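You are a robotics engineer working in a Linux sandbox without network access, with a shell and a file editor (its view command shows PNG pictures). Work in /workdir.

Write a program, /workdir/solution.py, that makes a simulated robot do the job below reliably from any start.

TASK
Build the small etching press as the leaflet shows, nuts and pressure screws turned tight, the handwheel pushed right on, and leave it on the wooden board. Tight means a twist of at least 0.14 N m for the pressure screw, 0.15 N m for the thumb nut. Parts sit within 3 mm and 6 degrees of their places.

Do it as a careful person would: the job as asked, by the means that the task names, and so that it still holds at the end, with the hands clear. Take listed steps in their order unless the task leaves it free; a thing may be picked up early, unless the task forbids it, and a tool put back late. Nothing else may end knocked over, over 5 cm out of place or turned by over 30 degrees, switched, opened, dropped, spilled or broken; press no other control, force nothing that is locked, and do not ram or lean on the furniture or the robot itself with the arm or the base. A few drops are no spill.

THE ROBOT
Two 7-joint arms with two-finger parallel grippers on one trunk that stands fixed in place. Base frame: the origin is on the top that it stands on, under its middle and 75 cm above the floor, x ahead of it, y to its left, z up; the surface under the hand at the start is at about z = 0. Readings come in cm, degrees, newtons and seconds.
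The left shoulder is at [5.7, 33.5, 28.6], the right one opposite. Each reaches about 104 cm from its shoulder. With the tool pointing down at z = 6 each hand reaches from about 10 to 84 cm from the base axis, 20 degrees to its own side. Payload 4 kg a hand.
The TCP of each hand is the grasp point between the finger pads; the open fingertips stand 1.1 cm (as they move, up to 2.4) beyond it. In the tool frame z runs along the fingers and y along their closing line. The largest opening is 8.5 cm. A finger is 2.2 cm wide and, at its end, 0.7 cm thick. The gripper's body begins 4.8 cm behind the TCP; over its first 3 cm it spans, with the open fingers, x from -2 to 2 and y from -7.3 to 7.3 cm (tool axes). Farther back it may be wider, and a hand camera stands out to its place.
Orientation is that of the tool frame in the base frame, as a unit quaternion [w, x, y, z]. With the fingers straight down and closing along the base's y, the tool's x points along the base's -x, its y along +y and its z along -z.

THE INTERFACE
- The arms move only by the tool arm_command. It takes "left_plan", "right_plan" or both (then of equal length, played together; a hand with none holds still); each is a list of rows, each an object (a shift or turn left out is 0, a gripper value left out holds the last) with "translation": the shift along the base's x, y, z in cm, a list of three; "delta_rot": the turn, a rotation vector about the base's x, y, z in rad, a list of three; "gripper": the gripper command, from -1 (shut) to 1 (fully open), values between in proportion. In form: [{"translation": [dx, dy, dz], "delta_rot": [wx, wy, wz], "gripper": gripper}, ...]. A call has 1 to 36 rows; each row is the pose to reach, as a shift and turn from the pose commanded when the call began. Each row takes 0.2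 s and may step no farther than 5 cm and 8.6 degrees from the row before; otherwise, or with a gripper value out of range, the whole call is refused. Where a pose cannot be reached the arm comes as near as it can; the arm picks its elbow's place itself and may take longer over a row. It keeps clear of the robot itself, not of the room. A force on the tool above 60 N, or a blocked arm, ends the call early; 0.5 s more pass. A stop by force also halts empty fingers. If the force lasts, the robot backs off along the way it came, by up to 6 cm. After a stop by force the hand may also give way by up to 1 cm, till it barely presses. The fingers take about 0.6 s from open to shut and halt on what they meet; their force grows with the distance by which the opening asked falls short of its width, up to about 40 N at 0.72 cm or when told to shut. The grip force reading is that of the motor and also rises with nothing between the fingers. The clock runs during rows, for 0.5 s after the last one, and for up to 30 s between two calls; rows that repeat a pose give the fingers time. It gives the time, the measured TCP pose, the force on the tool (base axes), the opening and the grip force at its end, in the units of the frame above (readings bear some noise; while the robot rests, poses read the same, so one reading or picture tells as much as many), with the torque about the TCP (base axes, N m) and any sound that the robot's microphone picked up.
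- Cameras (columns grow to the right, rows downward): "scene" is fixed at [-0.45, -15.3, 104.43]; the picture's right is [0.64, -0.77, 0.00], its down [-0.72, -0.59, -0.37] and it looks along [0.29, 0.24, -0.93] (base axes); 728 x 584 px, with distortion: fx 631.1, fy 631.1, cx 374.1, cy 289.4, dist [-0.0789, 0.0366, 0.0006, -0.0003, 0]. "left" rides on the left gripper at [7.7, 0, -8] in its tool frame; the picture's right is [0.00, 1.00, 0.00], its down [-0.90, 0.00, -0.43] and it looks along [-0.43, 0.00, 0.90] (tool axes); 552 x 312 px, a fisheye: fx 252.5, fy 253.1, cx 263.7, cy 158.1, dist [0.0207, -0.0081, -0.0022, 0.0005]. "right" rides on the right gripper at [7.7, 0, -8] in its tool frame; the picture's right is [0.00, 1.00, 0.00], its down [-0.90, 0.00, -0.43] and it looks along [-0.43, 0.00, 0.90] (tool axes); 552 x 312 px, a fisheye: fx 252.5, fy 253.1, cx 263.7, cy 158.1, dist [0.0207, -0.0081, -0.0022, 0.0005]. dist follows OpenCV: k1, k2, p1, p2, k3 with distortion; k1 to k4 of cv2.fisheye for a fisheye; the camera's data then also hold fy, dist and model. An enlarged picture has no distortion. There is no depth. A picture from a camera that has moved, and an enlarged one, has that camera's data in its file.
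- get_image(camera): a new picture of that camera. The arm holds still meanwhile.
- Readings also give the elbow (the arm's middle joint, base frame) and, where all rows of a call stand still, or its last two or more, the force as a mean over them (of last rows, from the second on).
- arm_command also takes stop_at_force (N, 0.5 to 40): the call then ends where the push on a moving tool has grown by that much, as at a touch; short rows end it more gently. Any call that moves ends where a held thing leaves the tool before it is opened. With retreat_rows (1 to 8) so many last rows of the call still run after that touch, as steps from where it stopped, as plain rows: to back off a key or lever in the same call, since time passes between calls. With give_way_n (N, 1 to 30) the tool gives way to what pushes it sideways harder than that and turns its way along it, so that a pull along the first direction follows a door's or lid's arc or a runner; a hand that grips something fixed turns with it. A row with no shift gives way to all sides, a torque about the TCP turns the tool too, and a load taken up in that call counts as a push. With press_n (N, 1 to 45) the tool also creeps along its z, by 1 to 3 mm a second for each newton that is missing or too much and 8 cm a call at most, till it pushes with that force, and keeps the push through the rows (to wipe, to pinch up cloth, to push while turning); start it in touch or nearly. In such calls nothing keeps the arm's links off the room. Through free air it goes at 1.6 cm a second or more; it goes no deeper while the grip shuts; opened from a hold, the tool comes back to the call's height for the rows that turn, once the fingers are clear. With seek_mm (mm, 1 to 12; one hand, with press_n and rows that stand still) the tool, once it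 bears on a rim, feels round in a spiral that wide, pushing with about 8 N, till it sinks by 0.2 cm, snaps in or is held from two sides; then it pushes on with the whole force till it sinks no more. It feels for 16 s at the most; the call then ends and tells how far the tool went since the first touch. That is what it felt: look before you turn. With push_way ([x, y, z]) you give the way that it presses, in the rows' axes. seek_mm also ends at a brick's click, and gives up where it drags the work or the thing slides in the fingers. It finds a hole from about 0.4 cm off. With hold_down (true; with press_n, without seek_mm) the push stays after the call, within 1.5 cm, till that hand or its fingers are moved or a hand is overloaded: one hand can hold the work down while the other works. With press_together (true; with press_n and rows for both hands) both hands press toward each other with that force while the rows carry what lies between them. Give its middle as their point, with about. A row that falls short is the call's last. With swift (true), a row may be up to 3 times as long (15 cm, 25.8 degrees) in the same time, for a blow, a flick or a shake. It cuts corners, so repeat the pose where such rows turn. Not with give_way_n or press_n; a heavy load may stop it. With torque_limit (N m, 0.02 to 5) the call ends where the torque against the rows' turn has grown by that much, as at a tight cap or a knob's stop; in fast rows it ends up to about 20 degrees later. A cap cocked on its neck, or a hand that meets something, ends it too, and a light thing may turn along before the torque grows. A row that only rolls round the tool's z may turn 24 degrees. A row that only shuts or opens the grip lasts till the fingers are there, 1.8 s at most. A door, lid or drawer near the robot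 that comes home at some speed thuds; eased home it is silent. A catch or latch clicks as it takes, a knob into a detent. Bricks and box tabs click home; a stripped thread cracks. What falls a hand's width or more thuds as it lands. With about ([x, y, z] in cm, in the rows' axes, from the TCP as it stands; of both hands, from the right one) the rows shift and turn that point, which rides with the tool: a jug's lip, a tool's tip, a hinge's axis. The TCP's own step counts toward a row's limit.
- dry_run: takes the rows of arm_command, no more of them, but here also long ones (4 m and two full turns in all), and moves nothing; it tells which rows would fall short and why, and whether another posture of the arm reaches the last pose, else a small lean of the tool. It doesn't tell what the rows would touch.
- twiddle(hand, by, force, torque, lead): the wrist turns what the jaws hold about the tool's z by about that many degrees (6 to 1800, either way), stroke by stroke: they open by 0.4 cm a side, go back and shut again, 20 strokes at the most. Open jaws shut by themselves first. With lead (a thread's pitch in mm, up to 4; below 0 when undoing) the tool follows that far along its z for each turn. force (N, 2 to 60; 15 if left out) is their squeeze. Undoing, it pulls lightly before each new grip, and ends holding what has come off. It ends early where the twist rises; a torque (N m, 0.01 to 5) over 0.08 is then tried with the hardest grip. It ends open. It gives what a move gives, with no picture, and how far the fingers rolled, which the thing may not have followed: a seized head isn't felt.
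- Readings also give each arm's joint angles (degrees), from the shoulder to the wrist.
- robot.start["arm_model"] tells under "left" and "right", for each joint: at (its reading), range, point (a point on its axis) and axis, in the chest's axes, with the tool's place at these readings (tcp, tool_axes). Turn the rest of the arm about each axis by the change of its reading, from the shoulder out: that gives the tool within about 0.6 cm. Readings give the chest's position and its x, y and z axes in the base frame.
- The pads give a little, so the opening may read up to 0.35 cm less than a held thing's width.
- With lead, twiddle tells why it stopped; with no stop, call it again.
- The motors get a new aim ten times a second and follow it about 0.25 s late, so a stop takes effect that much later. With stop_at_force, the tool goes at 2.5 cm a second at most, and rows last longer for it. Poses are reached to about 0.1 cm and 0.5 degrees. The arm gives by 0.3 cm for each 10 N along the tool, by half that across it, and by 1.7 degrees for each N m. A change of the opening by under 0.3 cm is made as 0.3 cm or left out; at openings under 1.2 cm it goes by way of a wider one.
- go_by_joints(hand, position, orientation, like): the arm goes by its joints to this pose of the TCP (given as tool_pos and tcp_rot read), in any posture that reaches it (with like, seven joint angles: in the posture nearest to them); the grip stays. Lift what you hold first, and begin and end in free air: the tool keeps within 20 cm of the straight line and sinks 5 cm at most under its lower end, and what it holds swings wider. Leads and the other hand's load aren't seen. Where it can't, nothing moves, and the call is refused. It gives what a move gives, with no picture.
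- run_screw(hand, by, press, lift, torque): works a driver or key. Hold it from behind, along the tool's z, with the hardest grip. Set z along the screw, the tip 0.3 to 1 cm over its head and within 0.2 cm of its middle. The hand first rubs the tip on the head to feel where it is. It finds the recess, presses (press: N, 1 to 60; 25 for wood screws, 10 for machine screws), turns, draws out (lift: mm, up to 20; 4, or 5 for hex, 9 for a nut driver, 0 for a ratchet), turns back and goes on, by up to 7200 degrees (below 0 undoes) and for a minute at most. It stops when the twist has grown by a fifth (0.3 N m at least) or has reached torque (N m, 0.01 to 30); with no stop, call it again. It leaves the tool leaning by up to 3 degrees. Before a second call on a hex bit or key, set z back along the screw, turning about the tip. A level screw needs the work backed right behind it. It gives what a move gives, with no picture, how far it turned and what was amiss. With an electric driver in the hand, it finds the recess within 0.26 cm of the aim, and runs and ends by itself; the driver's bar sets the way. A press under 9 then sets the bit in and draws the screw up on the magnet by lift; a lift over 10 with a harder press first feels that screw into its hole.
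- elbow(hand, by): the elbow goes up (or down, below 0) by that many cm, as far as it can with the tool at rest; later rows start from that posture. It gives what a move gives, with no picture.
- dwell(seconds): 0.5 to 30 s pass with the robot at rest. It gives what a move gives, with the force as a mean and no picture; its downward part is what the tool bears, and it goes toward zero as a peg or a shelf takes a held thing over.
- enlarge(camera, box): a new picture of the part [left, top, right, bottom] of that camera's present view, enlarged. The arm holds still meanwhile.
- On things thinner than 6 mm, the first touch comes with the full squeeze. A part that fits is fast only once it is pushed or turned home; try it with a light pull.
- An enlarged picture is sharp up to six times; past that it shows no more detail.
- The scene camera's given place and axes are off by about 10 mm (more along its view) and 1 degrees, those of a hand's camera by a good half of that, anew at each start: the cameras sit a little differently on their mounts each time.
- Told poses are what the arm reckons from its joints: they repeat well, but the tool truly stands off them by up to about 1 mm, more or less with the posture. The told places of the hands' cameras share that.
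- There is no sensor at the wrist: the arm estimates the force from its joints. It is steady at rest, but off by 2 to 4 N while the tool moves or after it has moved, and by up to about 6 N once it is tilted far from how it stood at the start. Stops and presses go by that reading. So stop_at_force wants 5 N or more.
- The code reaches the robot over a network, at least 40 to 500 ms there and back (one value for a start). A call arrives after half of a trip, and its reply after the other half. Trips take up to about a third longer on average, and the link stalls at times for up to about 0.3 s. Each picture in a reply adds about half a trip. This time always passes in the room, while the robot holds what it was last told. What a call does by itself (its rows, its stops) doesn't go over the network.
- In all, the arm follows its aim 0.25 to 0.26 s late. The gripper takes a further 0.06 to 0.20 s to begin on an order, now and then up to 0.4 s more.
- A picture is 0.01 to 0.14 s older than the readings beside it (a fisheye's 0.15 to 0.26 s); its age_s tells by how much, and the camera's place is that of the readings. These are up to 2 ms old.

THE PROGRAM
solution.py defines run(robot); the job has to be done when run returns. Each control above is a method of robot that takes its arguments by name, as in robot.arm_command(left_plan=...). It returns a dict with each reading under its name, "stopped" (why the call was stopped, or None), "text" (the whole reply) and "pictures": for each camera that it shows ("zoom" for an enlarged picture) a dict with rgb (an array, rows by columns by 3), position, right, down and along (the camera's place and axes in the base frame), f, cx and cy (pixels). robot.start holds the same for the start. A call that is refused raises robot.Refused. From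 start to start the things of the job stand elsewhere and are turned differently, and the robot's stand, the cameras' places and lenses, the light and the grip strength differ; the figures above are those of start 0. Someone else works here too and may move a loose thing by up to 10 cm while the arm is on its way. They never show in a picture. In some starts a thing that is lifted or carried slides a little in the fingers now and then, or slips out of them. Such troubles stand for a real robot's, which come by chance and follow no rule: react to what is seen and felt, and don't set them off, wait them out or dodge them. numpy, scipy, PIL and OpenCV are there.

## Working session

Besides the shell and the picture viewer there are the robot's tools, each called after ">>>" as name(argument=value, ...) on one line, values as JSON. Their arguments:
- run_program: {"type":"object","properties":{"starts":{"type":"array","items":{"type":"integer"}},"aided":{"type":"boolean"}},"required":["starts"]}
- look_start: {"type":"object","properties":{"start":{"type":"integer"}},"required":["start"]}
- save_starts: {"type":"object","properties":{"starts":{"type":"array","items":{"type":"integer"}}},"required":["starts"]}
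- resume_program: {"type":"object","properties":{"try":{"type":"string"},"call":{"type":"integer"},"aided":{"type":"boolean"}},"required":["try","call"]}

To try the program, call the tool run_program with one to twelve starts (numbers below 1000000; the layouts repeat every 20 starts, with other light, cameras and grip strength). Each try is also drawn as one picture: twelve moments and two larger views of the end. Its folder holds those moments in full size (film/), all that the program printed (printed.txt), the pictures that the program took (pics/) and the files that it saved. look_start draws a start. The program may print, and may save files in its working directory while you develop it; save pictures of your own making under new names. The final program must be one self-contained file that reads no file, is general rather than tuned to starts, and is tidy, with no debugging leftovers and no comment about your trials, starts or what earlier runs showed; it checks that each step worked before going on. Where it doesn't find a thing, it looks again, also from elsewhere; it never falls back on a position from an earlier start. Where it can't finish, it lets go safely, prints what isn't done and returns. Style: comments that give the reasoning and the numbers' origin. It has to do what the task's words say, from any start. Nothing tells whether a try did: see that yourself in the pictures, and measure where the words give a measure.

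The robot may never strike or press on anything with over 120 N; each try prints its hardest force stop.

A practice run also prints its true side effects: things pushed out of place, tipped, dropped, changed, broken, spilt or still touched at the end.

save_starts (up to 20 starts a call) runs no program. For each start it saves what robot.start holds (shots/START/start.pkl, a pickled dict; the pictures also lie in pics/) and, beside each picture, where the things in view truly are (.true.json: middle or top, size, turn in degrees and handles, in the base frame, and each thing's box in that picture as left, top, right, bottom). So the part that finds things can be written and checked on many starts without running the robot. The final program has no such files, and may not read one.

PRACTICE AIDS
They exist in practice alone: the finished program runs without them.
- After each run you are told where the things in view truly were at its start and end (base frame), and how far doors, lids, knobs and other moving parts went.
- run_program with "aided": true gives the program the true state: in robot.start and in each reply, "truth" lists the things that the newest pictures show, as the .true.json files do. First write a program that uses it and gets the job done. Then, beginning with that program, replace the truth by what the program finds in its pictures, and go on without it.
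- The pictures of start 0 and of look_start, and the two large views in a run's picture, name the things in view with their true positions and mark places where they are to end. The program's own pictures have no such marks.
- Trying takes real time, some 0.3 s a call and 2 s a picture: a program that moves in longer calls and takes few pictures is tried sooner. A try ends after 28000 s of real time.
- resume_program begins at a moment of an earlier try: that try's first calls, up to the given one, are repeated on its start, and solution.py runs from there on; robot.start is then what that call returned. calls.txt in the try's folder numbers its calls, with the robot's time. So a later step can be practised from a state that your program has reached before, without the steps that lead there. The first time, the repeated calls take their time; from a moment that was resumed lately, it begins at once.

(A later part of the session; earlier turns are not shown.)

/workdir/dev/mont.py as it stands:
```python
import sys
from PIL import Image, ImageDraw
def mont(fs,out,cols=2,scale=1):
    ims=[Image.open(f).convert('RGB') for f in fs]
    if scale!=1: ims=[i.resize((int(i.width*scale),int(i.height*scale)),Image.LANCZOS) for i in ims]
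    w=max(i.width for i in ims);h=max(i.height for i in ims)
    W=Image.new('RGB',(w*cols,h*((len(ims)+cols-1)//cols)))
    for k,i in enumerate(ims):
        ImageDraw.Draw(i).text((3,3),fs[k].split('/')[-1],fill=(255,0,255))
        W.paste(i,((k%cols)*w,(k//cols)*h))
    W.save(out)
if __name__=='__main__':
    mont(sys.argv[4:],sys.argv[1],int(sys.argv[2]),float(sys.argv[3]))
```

>>> run_program(starts=[0,1,4,9,10,13])

```text
start 0: the program ran to its end; ended at 139 s after 59 calls; force stops 0; side effects: none; picture: runs/005_start0/film.png
truly, at the start (base frame, cm): small press frame middle [31.8, 11.1, 5.8], turned -90.0 degrees; wooden board top [32.8, 11.1, 0.0], turned -90.0 degrees; bearing block middle [22.8, 25.6, 1.7], turned -90.0 degrees; bearing block middle [22.8, -3.4, 1.7], turned 90.0 degrees; guide roller middle [26.8, 40.1, 2.4], turned -90.0 degrees; bearing block middle [29.8, 25.6, 1.7], turned -90.0 degrees; bearing block middle [29.8, -3.4, 1.7], turned 90.0 degrees; guide roller middle [26.8, 45.1, 2.4], turned -90.0 degrees; lower roller middle [26.8, 33.1, 3.0], turned -90.0 degrees; upper roller middle [27.6, -10.9, 3.4], turned -90.0 degrees; press bed middle [41.3, 34.6, 3.2], turned -90.0 degrees; handwheel middle [23.8, -20.9, 4.9], turned -90.0 degrees; press bridge middle [45.0, -7.3, 2.0], turned -90.0 degrees; press bridge middle [45.0, -18.5, 2.0], turned -90.0 degrees; pressure screw middle [31.8, -17.9, 3.3], turned -90.0 degrees; thumb nut middle [37.9, -2.5, 1.6], turned 1.0 degrees
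truly, at the end (base frame, cm): small press frame middle [31.8, 11.1, 5.8], turned -90.0 degrees; wooden board top [32.8, 11.1, 0.0], turned -90.0 degrees; bearing block middle [22.8, 25.6, 1.7], turned -90.0 degrees; bearing block middle [22.8, -3.4, 1.7], turned 90.0 degrees; guide roller middle [26.8, 40.1, 2.4], turned -90.0 degrees; bearing block middle [29.8, 25.6, 1.7], turned -90.0 degrees; bearing block middle [29.8, -3.4, 1.7], turned 90.0 degrees; guide roller middle [26.8, 45.1, 2.4], turned -90.0 degrees; lower roller middle [26.8, 33.1, 3.0], turned -90.0 degrees; upper roller middle [27.6, -10.9, 3.4], turned -90.0 degrees; press bed middle [41.3, 34.6, 3.2], turned -90.0 degrees; handwheel middle [23.8, -20.9, 4.9], turned -90.0 degrees; press bridge middle [45.0, -7.3, 2.0], turned -90.0 degrees; press bridge middle [45.0, -18.5, 2.0], turned -90.0 degrees; pressure screw middle [31.8, -17.9, 3.3], turned -90.0 degrees; thumb nut middle [37.9, -2.5, 1.6], turned 1.0 degrees
] sv [ 25.5   9.2 -12.5  94.2   2.1  76.7 141.7] -> v006_sv
   <23 arm_command> left joints allow a turn about the tool's z of: [230.0, -110.0]
[24|60s] sv [ 22.5   2.4   6.9 121.9  -0.6  55.4 -58.1] -> v007_sv
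   <25 arm_command> left joints allow a turn about the tool's z of: [110.0, -230.0]
[26|64s] sv [ 17.3   2.7   1.1 121.5   0.1  55.6  60.8] -> v008_sv
   <27 arm_command> left joints allow a turn about the tool's z of: [230.0, -120.0]
[28|69s] sv [  1.3   2.6  19.1 121.8  -1.   55.8 -57. ] -> v009_sv
   <29 arm_command> left joints allow a turn about the tool's z of: [110.0, -240.0]
[30|73s] sv [ -3.5   2.5  13.7 121.7  -0.5  55.6  62. ] -> v010_sv
   <31 arm_command> left joints allow a turn about the tool's z of: [170.0, -180.0]
   <33 arm_command> right joints allow a turn about the tool's z of: [350.0, -90.0]
[35|89s] cal [32.768 11.12   0.358] [ 0.36  0.09 -0.09] 0.841 -> v011_cal
   <36 arm_command> right joints allow a turn about the tool's z of: [280.0, -150.0]
[37|92s] cal [32.146 10.234  0.371] [0.29 0.1  0.03] 0.834 -> v012_cal
   <38 arm_command> right joints allow a turn about the tool's z of: [220.0, -220.0]
[40|97s] cal [31.202 10.292  0.385] [-0.15 -0.36 -0.08] 0.898 -> v013_cal
   <41 arm_command> right joints allow a turn about the tool's z of: [160.0, -290.0]
[42|100s] cal [30.901 11.356  0.333] [-0.24  0.02 -0.  ] 0.913 -> v014_cal
   <43 arm_command> right joints allow a turn about the tool's z of: [80.0, -340.0]
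[45|105s] cal [31.649 12.02   0.382] [-0.18  0.13 -0.04] 0.839 -> v015_cal
[45|105s] calib right [ 0.219 -0.667 -0.895 -0.086 -0.008 -0.601 31.8   11.082  0.502] 0.641
[45|105s] ok True
   <46 arm_command> right joints allow a turn about the tool's z of: [310.0, -80.0]
[48|115s] sv [ 55.7  31.3  -0.1  61.6  -0.1  87.2 124.1] -> v016_sv
   <49 arm_command> right joints allow a turn about the tool's z of: [300.0, -120.0]
[50|118s] sv [ 60.1  18.2  15.6 101.9  -5.2  60.7  66.1] -> v017_sv
   <51 arm_command> right joints allow a turn about the tool's z of: [180.0, -240.0]
[53|125s] sv [ 47.9  18.3  -0.2 101.3   0.3  60.6 -59.6] -> v018_sv
   <54 arm_command> right joints allow a turn about the tool's z of: [240.0, -120.0]
[55|128s] sv [ 17.8   6.4  -9.9 117.6   0.9  56.3  60.1] -> v019_sv
   <56 arm_command> right joints allow a turn about the tool's z of: [120.0, -240.0]
[57|132s] sv [ 26.4   6.1  -0.5 117.6  -0.4  56.4 -58.3] -> v020_sv
   <58 arm_command> right joints allow a turn about the tool's z of: [250.0, -170.0]

start 1: the program ran to its end; ended at 163 s after 61 calls; force stops 0; side effects: none; picture: runs/005_start1/film.png
truly, at the start (base frame, cm): small press frame middle [26.8, 1.1, 5.8], turned -90.0 degrees; wooden board top [27.8, 1.1, 0.0], turned -90.0 degrees; bearing block middle [17.8, 15.6, 1.7], turned -90.0 degrees; bearing block middle [17.8, -13.4, 1.7], turned 90.0 degrees; guide roller middle [21.8, 30.1, 2.4], turned -90.0 degrees; bearing block middle [24.8, 15.6, 1.7], turned -90.0 degrees; bearing block middle [24.8, -13.4, 1.7], turned 90.0 degrees; guide roller middle [21.8, 35.1, 2.4], turned -90.0 degrees; lower roller middle [21.8, 23.1, 3.0], turned -90.0 degrees; upper roller middle [22.6, -20.9, 3.4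], turned -90.0 degrees; press bed middle [36.3, 24.6, 3.2], turned -90.0 degrees; handwheel middle [18.8, -30.9, 4.9], turned -90.0 degrees; press bridge middle [40.0, -17.3, 2.0], turned -90.0 degrees; press bridge middle [40.0, -28.5, 2.0], turned -90.0 degrees; pressure screw middle [26.8, -27.9, 3.3], turned -90.0 degrees; thumb nut middle [33.6, -12.3, 1.6], turned 33.0 degrees
truly, at the end (base frame, cm): small press frame middle [26.8, 1.1, 5.8], turned -90.0 degrees; wooden board top [27.8, 1.1, 0.0], turned -90.0 degrees; bearing block middle [17.8, 15.6, 1.7], turned -90.0 degrees; bearing block middle [17.8, -13.4, 1.7], turned 90.0 degrees; guide roller middle [21.8, 30.1, 2.4], turned -90.0 degrees; bearing block middle [24.8, 15.6, 1.7], turned -90.0 degrees; bearing block middle [24.8, -13.4, 1.7], turned 90.0 degrees; guide roller middle [21.8, 35.1, 2.4], turned -90.0 degrees; lower roller middle [21.8, 23.1, 3.0], turned -90.0 degrees; upper roller middle [22.6, -20.9, 3.4], turned -90.0 degrees; press bed middle [36.3, 24.6, 3.2], turned -90.0 degrees; handwheel middle [18.8, -30.9, 4.9], turned -90.0 degrees; press bridge middle [40.0, -17.3, 2.0], turned -90.0 degrees; press bridge middle [40.0, -28.5, 2.0], turned -90.0 degrees; pressure screw middle [26.8, -27.9, 3.3], turned -90.0 degrees; thumb nut middle [33.6, -12.3, 1.6], turned 33.0 degrees
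 51.8  13.3  -0.7  88.8   0.5  77.7 127.6] -> v006_sv
   <24 arm_command> left joints allow a turn about the tool's z of: [230.0, -110.0]
[25|69s] sv [ 54.    2.5  15.3 121.8  -0.8  55.6 -57.9] -> v007_sv
   <26 arm_command> left joints allow a turn about the tool's z of: [110.0, -240.0]
[27|74s] sv [ 46.9   2.6   7.7 121.5  -0.2  55.6  61.2] -> v008_sv
   <28 arm_command> left joints allow a turn about the tool's z of: [330.0, -110.0]
[29|79s] sv [ 22.2  -6.9  15.8 130.4   2.2  56.  -60.9] -> v009_sv
   <30 arm_command> left joints allow a turn about the tool's z of: [210.0, -230.0]
[32|87s] sv [  6.8  -6.1   1.5 129.9   0.5  56.1  60.8] -> v010_sv
   <33 arm_command> left joints allow a turn about the tool's z of: [170.0, -180.0]
   <35 arm_command> right joints allow a turn about the tool's z of: [310.0, -110.0]
[37|106s] cal [27.877  0.634  0.329] [-0.32  0.11  0.04] 0.821 -> v011_cal
   <38 arm_command> right joints allow a turn about the tool's z of: [300.0, -170.0]
[39|109s] cal [26.834 -0.095  0.286] [ 0.03  0.43 -0.05] 0.785 -> v012_cal
   <40 arm_command> right joints allow a turn about the tool's z of: [220.0, -180.0]
[42|115s] cal [25.758  0.516  0.277] [0.45 0.13 0.07] 0.876 -> v013_cal
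   <43 arm_command> right joints allow a turn about the tool's z of: [160.0, -310.0]
[44|119s] cal [25.845  1.876  0.272] [ 0.39 -0.22 -0.08] 0.877 -> v014_cal
   <45 arm_command> right joints allow a turn about the tool's z of: [110.0, -360.0]
[47|125s] cal [27.079  2.261  0.3  ] [ 0.03 -0.42 -0.07] 0.784 -> v015_cal
[47|125s] calib right [ 0.444 -0.77  -1.011 -0.205  0.292  0.196 26.782  1.102 -0.07 ] 0.565
[47|125s] ok True
   <48 arm_command> right joints allow a turn about the tool's z of: [300.0, -100.0]
[50|136s] sv [ 54.1  15.7   0.2  85.7   0.1  78.7 126.1] -> v016_sv
   <51 arm_command> right joints allow a turn about the tool's z of: [240.0, -110.0]
[52|140s] sv [ 51.6   4.3   9.6 119.6  -0.6  55.9  61.2] -> v017_sv
   <53 arm_command> right joints allow a turn about the tool's z of: [120.0, -230.0]
[54|145s] sv [ 55.6   4.4  14.  119.7  -1.2  55.7 -57.8] -> v018_sv
   <55 arm_command> right joints allow a turn about the tool's z of: [230.0, -210.0]
[57|152s] sv [ 12.9  -5.5   2.3 129.3   0.3  56.2  60.9] -> v019_sv
   <58 arm_command> right joints allow a turn about the tool's z of: [120.0, -230.0]
[59|157s] sv [  3.   -5.2  -6.9 129.1  -0.6  56.2 -57.7] -> v020_sv
   <60 arm_command> right joints allow a turn about the tool's z of: [180.0, -170.0]

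start 4: the program ran to its end; ended at 145 s after 61 calls; force stops 0; side effects: none; picture: runs/005_start4/film.png
truly, at the start (base frame, cm): small press frame middle [31.8, -3.9, 5.8], turned -90.0 degrees; wooden board top [32.8, -3.9, 0.0], turned -90.0 degrees; bearing block middle [22.8, 10.6, 1.7], turned -90.0 degrees; bearing block middle [22.8, -18.4, 1.7], turned 90.0 degrees; guide roller middle [26.8, 25.1, 2.4], turned -90.0 degrees; bearing block middle [29.8, 10.6, 1.7], turned -90.0 degrees; bearing block middle [29.8, -18.4, 1.7], turned 90.0 degrees; guide roller middle [26.8, 30.1, 2.4], turned -90.0 degrees; lower roller middle [26.8, 18.1, 3.0], turned -90.0 degrees; upper roller middle [27.6, -25.9, 3.4], turned -90.0 degrees; press bed middle [41.3, 19.6, 3.2], turned -90.0 degrees; handwheel middle [23.8, -35.9, 4.9], turned -90.0 degrees; press bridge middle [45.0, -22.3, 2.0], turned -90.0 degrees; press bridge middle [45.0, -33.5, 2.0], turned -90.0 degrees; pressure screw middle [31.8, -32.9, 3.3], turned -90.0 degrees; thumb nut middle [47.0, -16.1, 1.6], turned 102.0 degrees
truly, at the end (base frame, cm): small press frame middle [31.8, -3.9, 5.8], turned -90.0 degrees; wooden board top [32.8, -3.9, 0.0], turned -90.0 degrees; bearing block middle [22.8, 10.6, 1.7], turned -90.0 degrees; bearing block middle [22.8, -18.4, 1.7], turned 90.0 degrees; guide roller middle [26.8, 25.1, 2.4], turned -90.0 degrees; bearing block middle [29.8, 10.6, 1.7], turned -90.0 degrees; bearing block middle [29.8, -18.4, 1.7], turned 90.0 degrees; guide roller middle [26.8, 30.1, 2.4], turned -90.0 degrees; lower roller middle [26.8, 18.1, 3.0], turned -90.0 degrees; upper roller middle [27.6, -25.9, 3.4], turned -90.0 degrees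; press bed middle [41.3, 19.6, 3.2], turned -90.0 degrees; handwheel middle [23.8, -35.9, 4.9], turned -90.0 degrees; press bridge middle [45.0, -22.3, 2.0], turned -90.0 degrees; press bridge middle [45.0, -33.5, 2.0], turned -90.0 degrees; pressure screw middle [31.8, -32.9, 3.3], turned -90.0 degrees; thumb nut middle [47.0, -16.1, 1.6], turned 102.0 degrees
50.4  22.6  -0.4  75.6  -0.1  81.5 129.5] -> v006_sv
   <24 arm_command> left joints allow a turn about the tool's z of: [230.0, -190.0]
[26|65s] sv [ 41.8  11.9   1.8 110.4  -0.5  58.  -58.1] -> v007_sv
   <27 arm_command> left joints allow a turn about the tool's z of: [190.0, -240.0]
[28|69s] sv [ 25.7  12.7 -17.5 110.2   4.3  57.6  56.2] -> v008_sv
   <29 arm_command> left joints allow a turn about the tool's z of: [230.0, -110.0]
[30|74s] sv [ 18.1   1.6   4.4 122.6  -0.5  55.4 -58.1] -> v009_sv
   <31 arm_command> left joints allow a turn about the tool's z of: [110.0, -230.0]
[32|78s] sv [ 14.4   1.8   0.4 122.4  -0.2  55.6  62.1] -> v010_sv
   <33 arm_command> left joints allow a turn about the tool's z of: [170.0, -180.0]
   <35 arm_command> right joints allow a turn about the tool's z of: [310.0, -110.0]
[37|96s] cal [31.677 -4.312  0.687] [-0.64  0.23 -0.28] 0.809 -> v011_cal
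   <38 arm_command> right joints allow a turn about the tool's z of: [310.0, -170.0]
[39|98s] cal [31.391 -3.889  0.754] [ 0.11  0.87 -0.22] 0.798 -> v012_cal
   <40 arm_command> right joints allow a turn about the tool's z of: [250.0, -180.0]
[42|103s] cal [31.587 -3.558  0.686] [ 0.77  0.27 -0.23] 0.888 -> v013_cal
   <43 arm_command> right joints allow a turn about the tool's z of: [180.0, -310.0]
[44|106s] cal [32.02  -3.609  0.699] [ 0.56 -0.47 -0.24] 0.877 -> v014_cal
   <45 arm_command> right joints allow a turn about the tool's z of: [110.0, -360.0]
[47|111s] cal [32.214 -3.988  0.687] [-0.12 -0.83 -0.22] 0.864 -> v015_cal
[47|111s] calib right [-0.038  0.045 -0.156 -0.322  0.822 -0.063 31.8   -3.908  0.175] 0.521
[47|111s] ok True
   <48 arm_command> right joints allow a turn about the tool's z of: [310.0, -100.0]
[50|122s] sv [ 42.3  15.1  -2.7  86.5   0.9  78.5 135.1] -> v016_sv
   <51 arm_command> right joints allow a turn about the tool's z of: [240.0, -110.0]
[52|126s] sv [ 38.    6.   10.1 117.8  -1.7  56.2  63. ] -> v017_sv
   <53 arm_command> right joints allow a turn about the tool's z of: [120.0, -230.0]
[55|131s] sv [ 28.2   6.4  -1.  117.2   0.2  56.3 -59.1] -> v018_sv
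   <56 arm_command> right joints allow a turn about the tool's z of: [230.0, -110.0]
[57|135s] sv [  6.3   0.9   9.  123.4  -0.5  55.7  62.1] -> v019_sv
   <58 arm_command> right joints allow a turn about the tool's z of: [110.0, -230.0]
[59|139s] sv [  7.6   1.2  10.  123.   -0.3  56.  -58.2] -> v020_sv
   <60 arm_command> right joints allow a turn about the tool's z of: [180.0, -170.0]

start 9: the program ran to its end; ended at 139 s after 59 calls; force stops 0; side effects: none; picture: runs/005_start9/film.png
truly, at the start (base frame, cm): small press frame middle [26.8, 16.1, 5.8], turned -90.0 degrees; wooden board top [27.8, 16.1, 0.0], turned -90.0 degrees; bearing block middle [17.8, 30.6, 1.7], turned -90.0 degrees; bearing block middle [17.8, 1.6, 1.7], turned 90.0 degrees; guide roller middle [21.8, 45.1, 2.4], turned -90.0 degrees; bearing block middle [24.8, 30.6, 1.7], turned -90.0 degrees; bearing block middle [24.8, 1.6, 1.7], turned 90.0 degrees; guide roller middle [21.8, 50.1, 2.4], turned -90.0 degrees; lower roller middle [21.8, 38.1, 3.0], turned -90.0 degrees; upper roller middle [22.6, -5.9, 3.4], turned -90.0 degrees; press bed middle [36.3, 39.6, 3.2], turned -90.0 degrees; handwheel middle [18.8, -15.9, 4.9], turned -90.0 degrees; press bridge middle [40.0, -2.3, 2.0], turned -90.0 degrees; press bridge middle [40.0, -13.5, 2.0], turned -90.0 degrees; pressure screw middle [26.8, -12.9, 3.3], turned -90.0 degrees; thumb nut middle [33.6, 3.6, 1.6], turned 143.0 degrees
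truly, at the end (base frame, cm): small press frame middle [26.8, 16.1, 5.8], turned -90.0 degrees; wooden board top [27.8, 16.1, 0.0], turned -90.0 degrees; bearing block middle [17.8, 30.6, 1.7], turned -90.0 degrees; bearing block middle [17.8, 1.6, 1.7], turned 90.0 degrees; guide roller middle [21.8, 45.1, 2.4], turned -90.0 degrees; bearing block middle [24.8, 30.6, 1.7], turned -90.0 degrees; bearing block middle [24.8, 1.6, 1.7], turned 90.0 degrees; guide roller middle [21.8, 50.1, 2.4], turned -90.0 degrees; lower roller middle [21.8, 38.1, 3.0], turned -90.0 degrees; upper roller middle [22.6, -5.9, 3.4], turned -90.0 degrees; press bed middle [36.3, 39.6, 3.2], turned -90.0 degrees; handwheel middle [18.8, -15.9, 4.9], turned -90.0 degrees; press bridge middle [40.0, -2.3, 2.0], turned -90.0 degrees; press bridge middle [40.0, -13.5, 2.0], turned -90.0 degrees; pressure screw middle [26.8, -12.9, 3.3], turned -90.0 degrees; thumb nut middle [33.6, 3.6, 1.6], turned 143.0 degrees
] sv [ 31.7  -0.4  -2.7 104.6   0.3  75.9 145.8] -> v006_sv
   <21 arm_command> left joints allow a turn about the tool's z of: [240.0, -120.0]
[22|56s] sv [ 11.8  -5.6   3.9 129.5   0.6  56.2 -59.4] -> v007_sv
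   <23 arm_command> left joints allow a turn about the tool's z of: [120.0, -240.0]
[24|60s] sv [ 21.1  -6.   12.6 129.8   1.4  56.2  59.8] -> v008_sv
   <25 arm_command> left joints allow a turn about the tool's z of: [230.0, -110.0]
[27|66s] sv [ -8.5  -1.6  22.8 125.8   0.5  55.6 -58.8] -> v009_sv
   <28 arm_command> left joints allow a turn about the tool's z of: [110.0, -230.0]
[30|72s] sv [ -6.1  -1.7  24.5 125.9   1.1  55.4  59.7] -> v010_sv
   <31 arm_command> left joints allow a turn about the tool's z of: [170.0, -180.0]
   <33 arm_command> right joints allow a turn about the tool's z of: [340.0, -80.0]
[35|89s] cal [26.287 15.801  1.766] [-0.21  0.32 -0.01] 0.888 -> v011_cal
   <36 arm_command> right joints allow a turn about the tool's z of: [280.0, -140.0]
[37|92s] cal [26.347 16.469  1.81 ] [ 0.37  0.29 -0.11] 0.891 -> v012_cal
   <38 arm_command> right joints allow a turn about the tool's z of: [210.0, -210.0]
[40|96s] cal [26.858 16.677  1.78 ] [0.43 0.01 0.04] 0.867 -> v013_cal
   <41 arm_command> right joints allow a turn about the tool's z of: [160.0, -280.0]
[42|100s] cal [27.365 16.21   1.802] [ 0.17 -0.39 -0.05] 0.890 -> v014_cal
   <43 arm_command> right joints allow a turn about the tool's z of: [80.0, -340.0]
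[45|104s] cal [27.101 15.693  1.83 ] [-0.09 -0.25  0.01] 0.886 -> v015_cal
[45|104s] calib right [-0.018 -0.068  1.012 -0.365  0.354 -0.449 26.787 16.1    0.534] 0.658
[45|104s] ok True
   <46 arm_command> right joints allow a turn about the tool's z of: [300.0, -90.0]
[48|115s] sv [ 62.8  34.2  -0.7  56.6   0.5  89.4 116.7] -> v016_sv
   <49 arm_command> right joints allow a turn about the tool's z of: [280.0, -120.0]
[50|117s] sv [ 66.9  19.1  12.2 100.4  -4.7  60.7  65.6] -> v017_sv
   <51 arm_command> right joints allow a turn about the tool's z of: [160.0, -240.0]
[53|124s] sv [ 57.8  19.5  -0.3  99.6   0.3  61.1 -59.4] -> v018_sv
   <54 arm_command> right joints allow a turn about the tool's z of: [240.0, -120.0]
[55|128s] sv [ 29.5   4.9 -12.  119.2   1.3  56.3  59.8] -> v019_sv
   <56 arm_command> right joints allow a turn about the tool's z of: [110.0, -240.0]
[57|132s] sv [ 35.6   4.4  -5.4 119.7   0.6  55.8 -59.4] -> v020_sv
   <58 arm_command> right joints allow a turn about the tool's z of: [250.0, -170.0]

start 10: the program ran to its end; ended at 140 s after 59 calls; force stops 0; side effects: none; picture: runs/005_start10/film.png
truly, at the start (base frame, cm): small press frame middle [31.8, 16.1, 5.8], turned -90.0 degrees; wooden board top [32.8, 16.1, 0.0], turned -90.0 degrees; bearing block middle [22.8, 30.6, 1.7], turned -90.0 degrees; bearing block middle [22.8, 1.6, 1.7], turned 90.0 degrees; guide roller middle [26.8, 45.1, 2.4], turned -90.0 degrees; bearing block middle [43.6, 11.4, 1.7], turned 130.0 degrees; bearing block middle [29.8, 1.6, 1.7], turned 90.0 degrees; guide roller middle [26.8, 50.1, 2.4], turned -90.0 degrees; lower roller middle [26.8, 38.1, 3.0], turned -90.0 degrees; upper roller middle [27.6, -5.9, 3.4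], turned -90.0 degrees; press bed middle [41.3, 39.6, 3.2], turned -90.0 degrees; handwheel middle [23.8, -15.9, 4.9], turned -90.0 degrees; press bridge middle [45.0, -2.3, 2.0], turned -90.0 degrees; press bridge middle [45.0, -13.5, 2.0], turned -90.0 degrees; pressure screw middle [31.8, -12.9, 3.3], turned -90.0 degrees; thumb nut middle [41.3, 4.5, 1.6], turned -51.0 degrees
truly, at the end (base frame, cm): small press frame middle [31.8, 16.1, 5.8], turned -90.0 degrees; wooden board top [32.8, 16.1, 0.0], turned -90.0 degrees; bearing block middle [22.8, 30.6, 1.7], turned -90.0 degrees; bearing block middle [22.8, 1.6, 1.7], turned 90.0 degrees; guide roller middle [26.8, 45.1, 2.4], turned -90.0 degrees; bearing block middle [43.6, 11.4, 1.7], turned 130.0 degrees; bearing block middle [29.8, 1.6, 1.7], turned 90.0 degrees; guide roller middle [26.8, 50.1, 2.4], turned -90.0 degrees; lower roller middle [26.8, 38.1, 3.0], turned -90.0 degrees; upper roller middle [27.6, -5.9, 3.4], turned -90.0 degrees; press bed middle [41.3, 39.6, 3.2], turned -90.0 degrees; handwheel middle [23.8, -15.9, 4.9], turned -90.0 degrees; press bridge middle [45.0, -2.3, 2.0], turned -90.0 degrees; press bridge middle [45.0, -13.5, 2.0], turned -90.0 degrees; pressure screw middle [31.8, -12.9, 3.3], turned -90.0 degrees; thumb nut middle [41.3, 4.5, 1.6], turned -51.0 degrees
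|53s] sv [ 21.3   5.4  -9.4  98.6   1.3  76.1 148.9] -> v006_sv
   <23 arm_command> left joints allow a turn about the tool's z of: [230.0, -110.0]
[24|60s] sv [ 12.2   1.3   6.4 123.   -0.2  55.9 -58.3] -> v007_sv
   <25 arm_command> left joints allow a turn about the tool's z of: [110.0, -230.0]
[26|64s] sv [  9.5   1.1   3.2 123.2   0.2  55.4  61.4] -> v008_sv
   <27 arm_command> left joints allow a turn about the tool's z of: [230.0, -120.0]
[29|71s] sv [-21.4   4.9   5.1 119.1  -0.5  55.9 -58.6] -> v009_sv
   <30 arm_command> left joints allow a turn about the tool's z of: [120.0, -230.0]
[31|76s] sv [-33.4   5.5  -8.  118.6   1.   56.2  59.7] -> v010_sv
   <32 arm_command> left joints allow a turn about the tool's z of: [170.0, -170.0]
   <33 arm_command> right joints allow a turn about the tool's z of: [330.0, -80.0]
[35|90s] cal [31.628 16.464  1.046] [ 0.29 -0.13 -0.19] 0.864 -> v011_cal
   <36 arm_command> right joints allow a turn about the tool's z of: [270.0, -130.0]
[37|92s] cal [32.099 16.506  1.043] [ 0.19 -0.13 -0.16] 0.842 -> v012_cal
   <38 arm_command> right joints allow a turn about the tool's z of: [210.0, -210.0]
[40|97s] cal [32.399 16.05   1.036] [-0.17 -0.23 -0.22] 0.896 -> v013_cal
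   <41 arm_command> right joints allow a turn about the tool's z of: [150.0, -280.0]
[42|100s] cal [32.075 15.629  1.091] [-0.17  0.11 -0.28] 0.892 -> v014_cal
   <43 arm_command> right joints allow a turn about the tool's z of: [70.0, -330.0]
[45|105s] cal [31.567 15.762  1.03 ] [ 0.12  0.12 -0.24] 0.919 -> v015_cal
[45|105s] calib right [-0.38   0.156  0.225  0.086 -0.035 -0.361 31.9   16.072  0.093] 0.580
[45|105s] ok True
   <46 arm_command> right joints allow a turn about the tool's z of: [300.0, -80.0]
[48|116s] sv [ 58.1  38.4  -1.   49.    0.6  92.7 121.3] -> v016_sv
   <49 arm_command> right joints allow a turn about the tool's z of: [300.0, -180.0]
[50|118s] sv [61.8 22.8 13.4 94.9 -5.7 63.1 66.1] -> v017_sv
   <51 arm_command> right joints allow a turn about the tool's z of: [180.0, -290.0]
[53|125s] sv [ 52.   22.6  -0.5  94.7   0.4  62.4 -59.6] -> v018_sv
   <54 arm_command> right joints allow a turn about the tool's z of: [240.0, -190.0]
[55|128s] sv [ 20.6   9.9 -16.9 113.7   3.9  56.8  56.8] -> v019_sv
   <56 arm_command> right joints allow a turn about the tool's z of: [120.0, -310.0]
[57|132s] sv [ 33.    9.1  -2.3 114.    0.3  56.8 -59. ] -> v020_sv
   <58 arm_command> right joints allow a turn about the tool's z of: [250.0, -170.0]

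start 13: the program ran to its end; ended at 168 s after 61 calls; force stops 0; side effects: none; picture: runs/005_start13/film.png
truly, at the start (base frame, cm): small press frame middle [31.8, 1.1, 5.8], turned -90.0 degrees; wooden board top [32.8, 1.1, 0.0], turned -90.0 degrees; bearing block middle [22.8, 15.6, 1.7], turned -90.0 degrees; bearing block middle [22.8, -13.4, 1.7], turned 90.0 degrees; guide roller middle [26.8, 30.1, 2.4], turned -90.0 degrees; bearing block middle [45.0, -5.4, 1.7], turned -20.0 degrees; bearing block middle [29.8, -13.4, 1.7], turned 90.0 degrees; guide roller middle [26.8, 35.1, 2.4], turned -90.0 degrees; lower roller middle [26.8, 23.1, 3.0], turned -90.0 degrees; upper roller middle [27.6, -20.9, 3.4], turned -90.0 degrees; press bed middle [41.3, 24.6, 3.2], turned -90.0 degrees; handwheel middle [23.8, -30.9, 4.9], turned -90.0 degrees; press bridge middle [45.0, -17.3, 2.0], turned -90.0 degrees; press bridge middle [45.0, -28.5, 2.0], turned -90.0 degrees; pressure screw middle [31.8, -27.9, 3.3], turned -90.0 degrees; thumb nut middle [46.7, -10.5, 1.6], turned -67.0 degrees
truly, at the end (base frame, cm): small press frame middle [31.8, 1.1, 5.8], turned -90.0 degrees; wooden board top [32.8, 1.1, 0.0], turned -90.0 degrees; bearing block middle [22.8, 15.6, 1.7], turned -90.0 degrees; bearing block middle [22.8, -13.4, 1.7], turned 90.0 degrees; guide roller middle [26.8, 30.1, 2.4], turned -90.0 degrees; bearing block middle [45.0, -5.4, 1.7], turned -20.0 degrees; bearing block middle [29.8, -13.4, 1.7], turned 90.0 degrees; guide roller middle [26.8, 35.1, 2.4], turned -90.0 degrees; lower roller middle [26.8, 23.1, 3.0], turned -90.0 degrees; upper roller middle [27.6, -20.9, 3.4], turned -90.0 degrees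; press bed middle [41.3, 24.6, 3.2], turned -90.0 degrees; handwheel middle [23.8, -30.9, 4.9], turned -90.0 degrees; press bridge middle [45.0, -17.3, 2.0], turned -90.0 degrees; press bridge middle [45.0, -28.5, 2.0], turned -90.0 degrees; pressure screw middle [31.8, -27.9, 3.3], turned -90.0 degrees; thumb nut middle [46.7, -10.5, 1.6], turned -67.0 degrees
4.1  17.7  -3.7  83.    1.1  79.3 131.9] -> v006_sv
   <24 arm_command> left joints allow a turn about the tool's z of: [230.0, -200.0]
[26|74s] sv [ 36.8   8.1   3.6 115.4  -0.6  56.5 -58.4] -> v007_sv
   <27 arm_command> left joints allow a turn about the tool's z of: [120.0, -240.0]
[28|79s] sv [ 24.1   8.6 -10.6 114.8   1.7  56.9  59. ] -> v008_sv
   <29 arm_command> left joints allow a turn about the tool's z of: [230.0, -110.0]
[30|84s] sv [ 12.4   0.8   9.2 123.5  -0.3  55.8 -57.9] -> v009_sv
   <31 arm_command> left joints allow a turn about the tool's z of: [110.0, -230.0]
[32|89s] sv [ 10.7   0.5   6.5 123.7   0.3  55.3  60.8] -> v010_sv
   <33 arm_command> left joints allow a turn about the tool's z of: [170.0, -180.0]
   <35 arm_command> right joints allow a turn about the tool's z of: [310.0, -110.0]
[37|108s] cal [32.227  0.519  0.892] [-0.07  0.21 -0.38] 0.842 -> v011_cal
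   <38 arm_command> right joints allow a turn about the tool's z of: [300.0, -170.0]
[39|112s] cal [31.362  0.543  0.845] [ 0.3   0.5  -0.39] 0.802 -> v012_cal
   <40 arm_command> right joints allow a turn about the tool's z of: [240.0, -180.0]
[42|118s] cal [31.119  1.259  0.872] [ 0.56 -0.18 -0.25] 0.870 -> v013_cal
   <43 arm_command> right joints allow a turn about the tool's z of: [180.0, -310.0]
[44|122s] cal [31.668  1.857  0.835] [ 0.2  -0.42 -0.35] 0.876 -> v014_cal
   <45 arm_command> right joints allow a turn about the tool's z of: [100.0, -360.0]
[47|128s] cal [32.419  1.574  0.915] [-0.17 -0.38 -0.25] 0.841 -> v015_cal
[47|128s] calib right [ 0.522 -0.478 -0.204 -0.381  0.279 -0.079 31.833  1.133 -0.136] 0.829
[47|128s] ok True
   <48 arm_command> right joints allow a turn about the tool's z of: [310.0, -90.0]
[50|140s] sv [ 46.8  20.3  -2.8  79.1   1.   81.  130.2] -> v016_sv
   <51 arm_command> right joints allow a turn about the tool's z of: [310.0, -120.0]
[52|144s] sv [ 45.5   9.5  10.3 113.7  -1.9  56.8  62.9] -> v017_sv
   <53 arm_command> right joints allow a turn about the tool's z of: [190.0, -240.0]
[55|152s] sv [ 36.6   9.7   0.  113.3   0.   56.9 -59.5] -> v018_sv
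   <56 arm_command> right joints allow a turn about the tool's z of: [230.0, -110.0]
[57|156s] sv [ 12.9   1.3   4.3 123.    0.   55.6  61.2] -> v019_sv
   <58 arm_command> right joints allow a turn about the tool's z of: [110.0, -230.0]
[59|161s] sv [ 14.4   1.4   5.9 122.9  -0.1  55.7 -58.9] -> v020_sv
   <60 arm_command> right joints allow a turn about the tool's z of: [180.0, -170.0]
```

```bash
cd /workdir && grep -h "calib" runs/005_start*/printed.txt; python3 dev/mont.py /tmp/a.png 4 0.72 runs/005_start1/v00[6-9]_sv.jpg runs/005_start4/v01[6-9]_sv.jpg runs/005_start9/v0{16,18,20,10}_sv.jpg
```

```text
[20|52s] calib left [ 0.308  0.075  1.087  0.297  0.181 -0.271 31.826 11.078 -0.401] 0.753
[45|105s] calib right [ 0.219 -0.667 -0.895 -0.086 -0.008 -0.601 31.8   11.082  0.502] 0.641
[21|59s] calib left [ 0.37  -0.281 -1.283  0.45   0.412 -0.581 26.803  1.026  0.313] 0.465
[47|125s] calib right [ 0.444 -0.77  -1.011 -0.205  0.292  0.196 26.782  1.102 -0.07 ] 0.565
[20|52s] calib left [-0.173 -0.212  0.508  0.191 -0.147 -0.387 31.773 16.026 -0.074] 0.591
[45|105s] calib right [-0.38   0.156  0.225  0.086 -0.035 -0.361 31.9   16.072  0.093] 0.580
[21|62s] calib left [ 0.356  0.133 -1.039  0.567  0.312 -0.424 31.786  1.093  0.206] 0.667
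[47|128s] calib right [ 0.522 -0.478 -0.204 -0.381  0.279 -0.079 31.833  1.133 -0.136] 0.829
[21|55s] calib left [ 0.181  0.174  0.852 -0.414  0.364  0.029 31.826 -3.854  0.529] 0.643
[47|111s] calib right [-0.038  0.045 -0.156 -0.322  0.822 -0.063 31.8   -3.908  0.175] 0.521
[18|47s] calib left [ 0.333  0.276  0.087 -0.138  0.023 -0.241 26.803 16.043 -0.02 ] 0.520
[45|104s] calib right [-0.018 -0.068  1.012 -0.365  0.354 -0.449 26.787 16.1    0.534] 0.658
```

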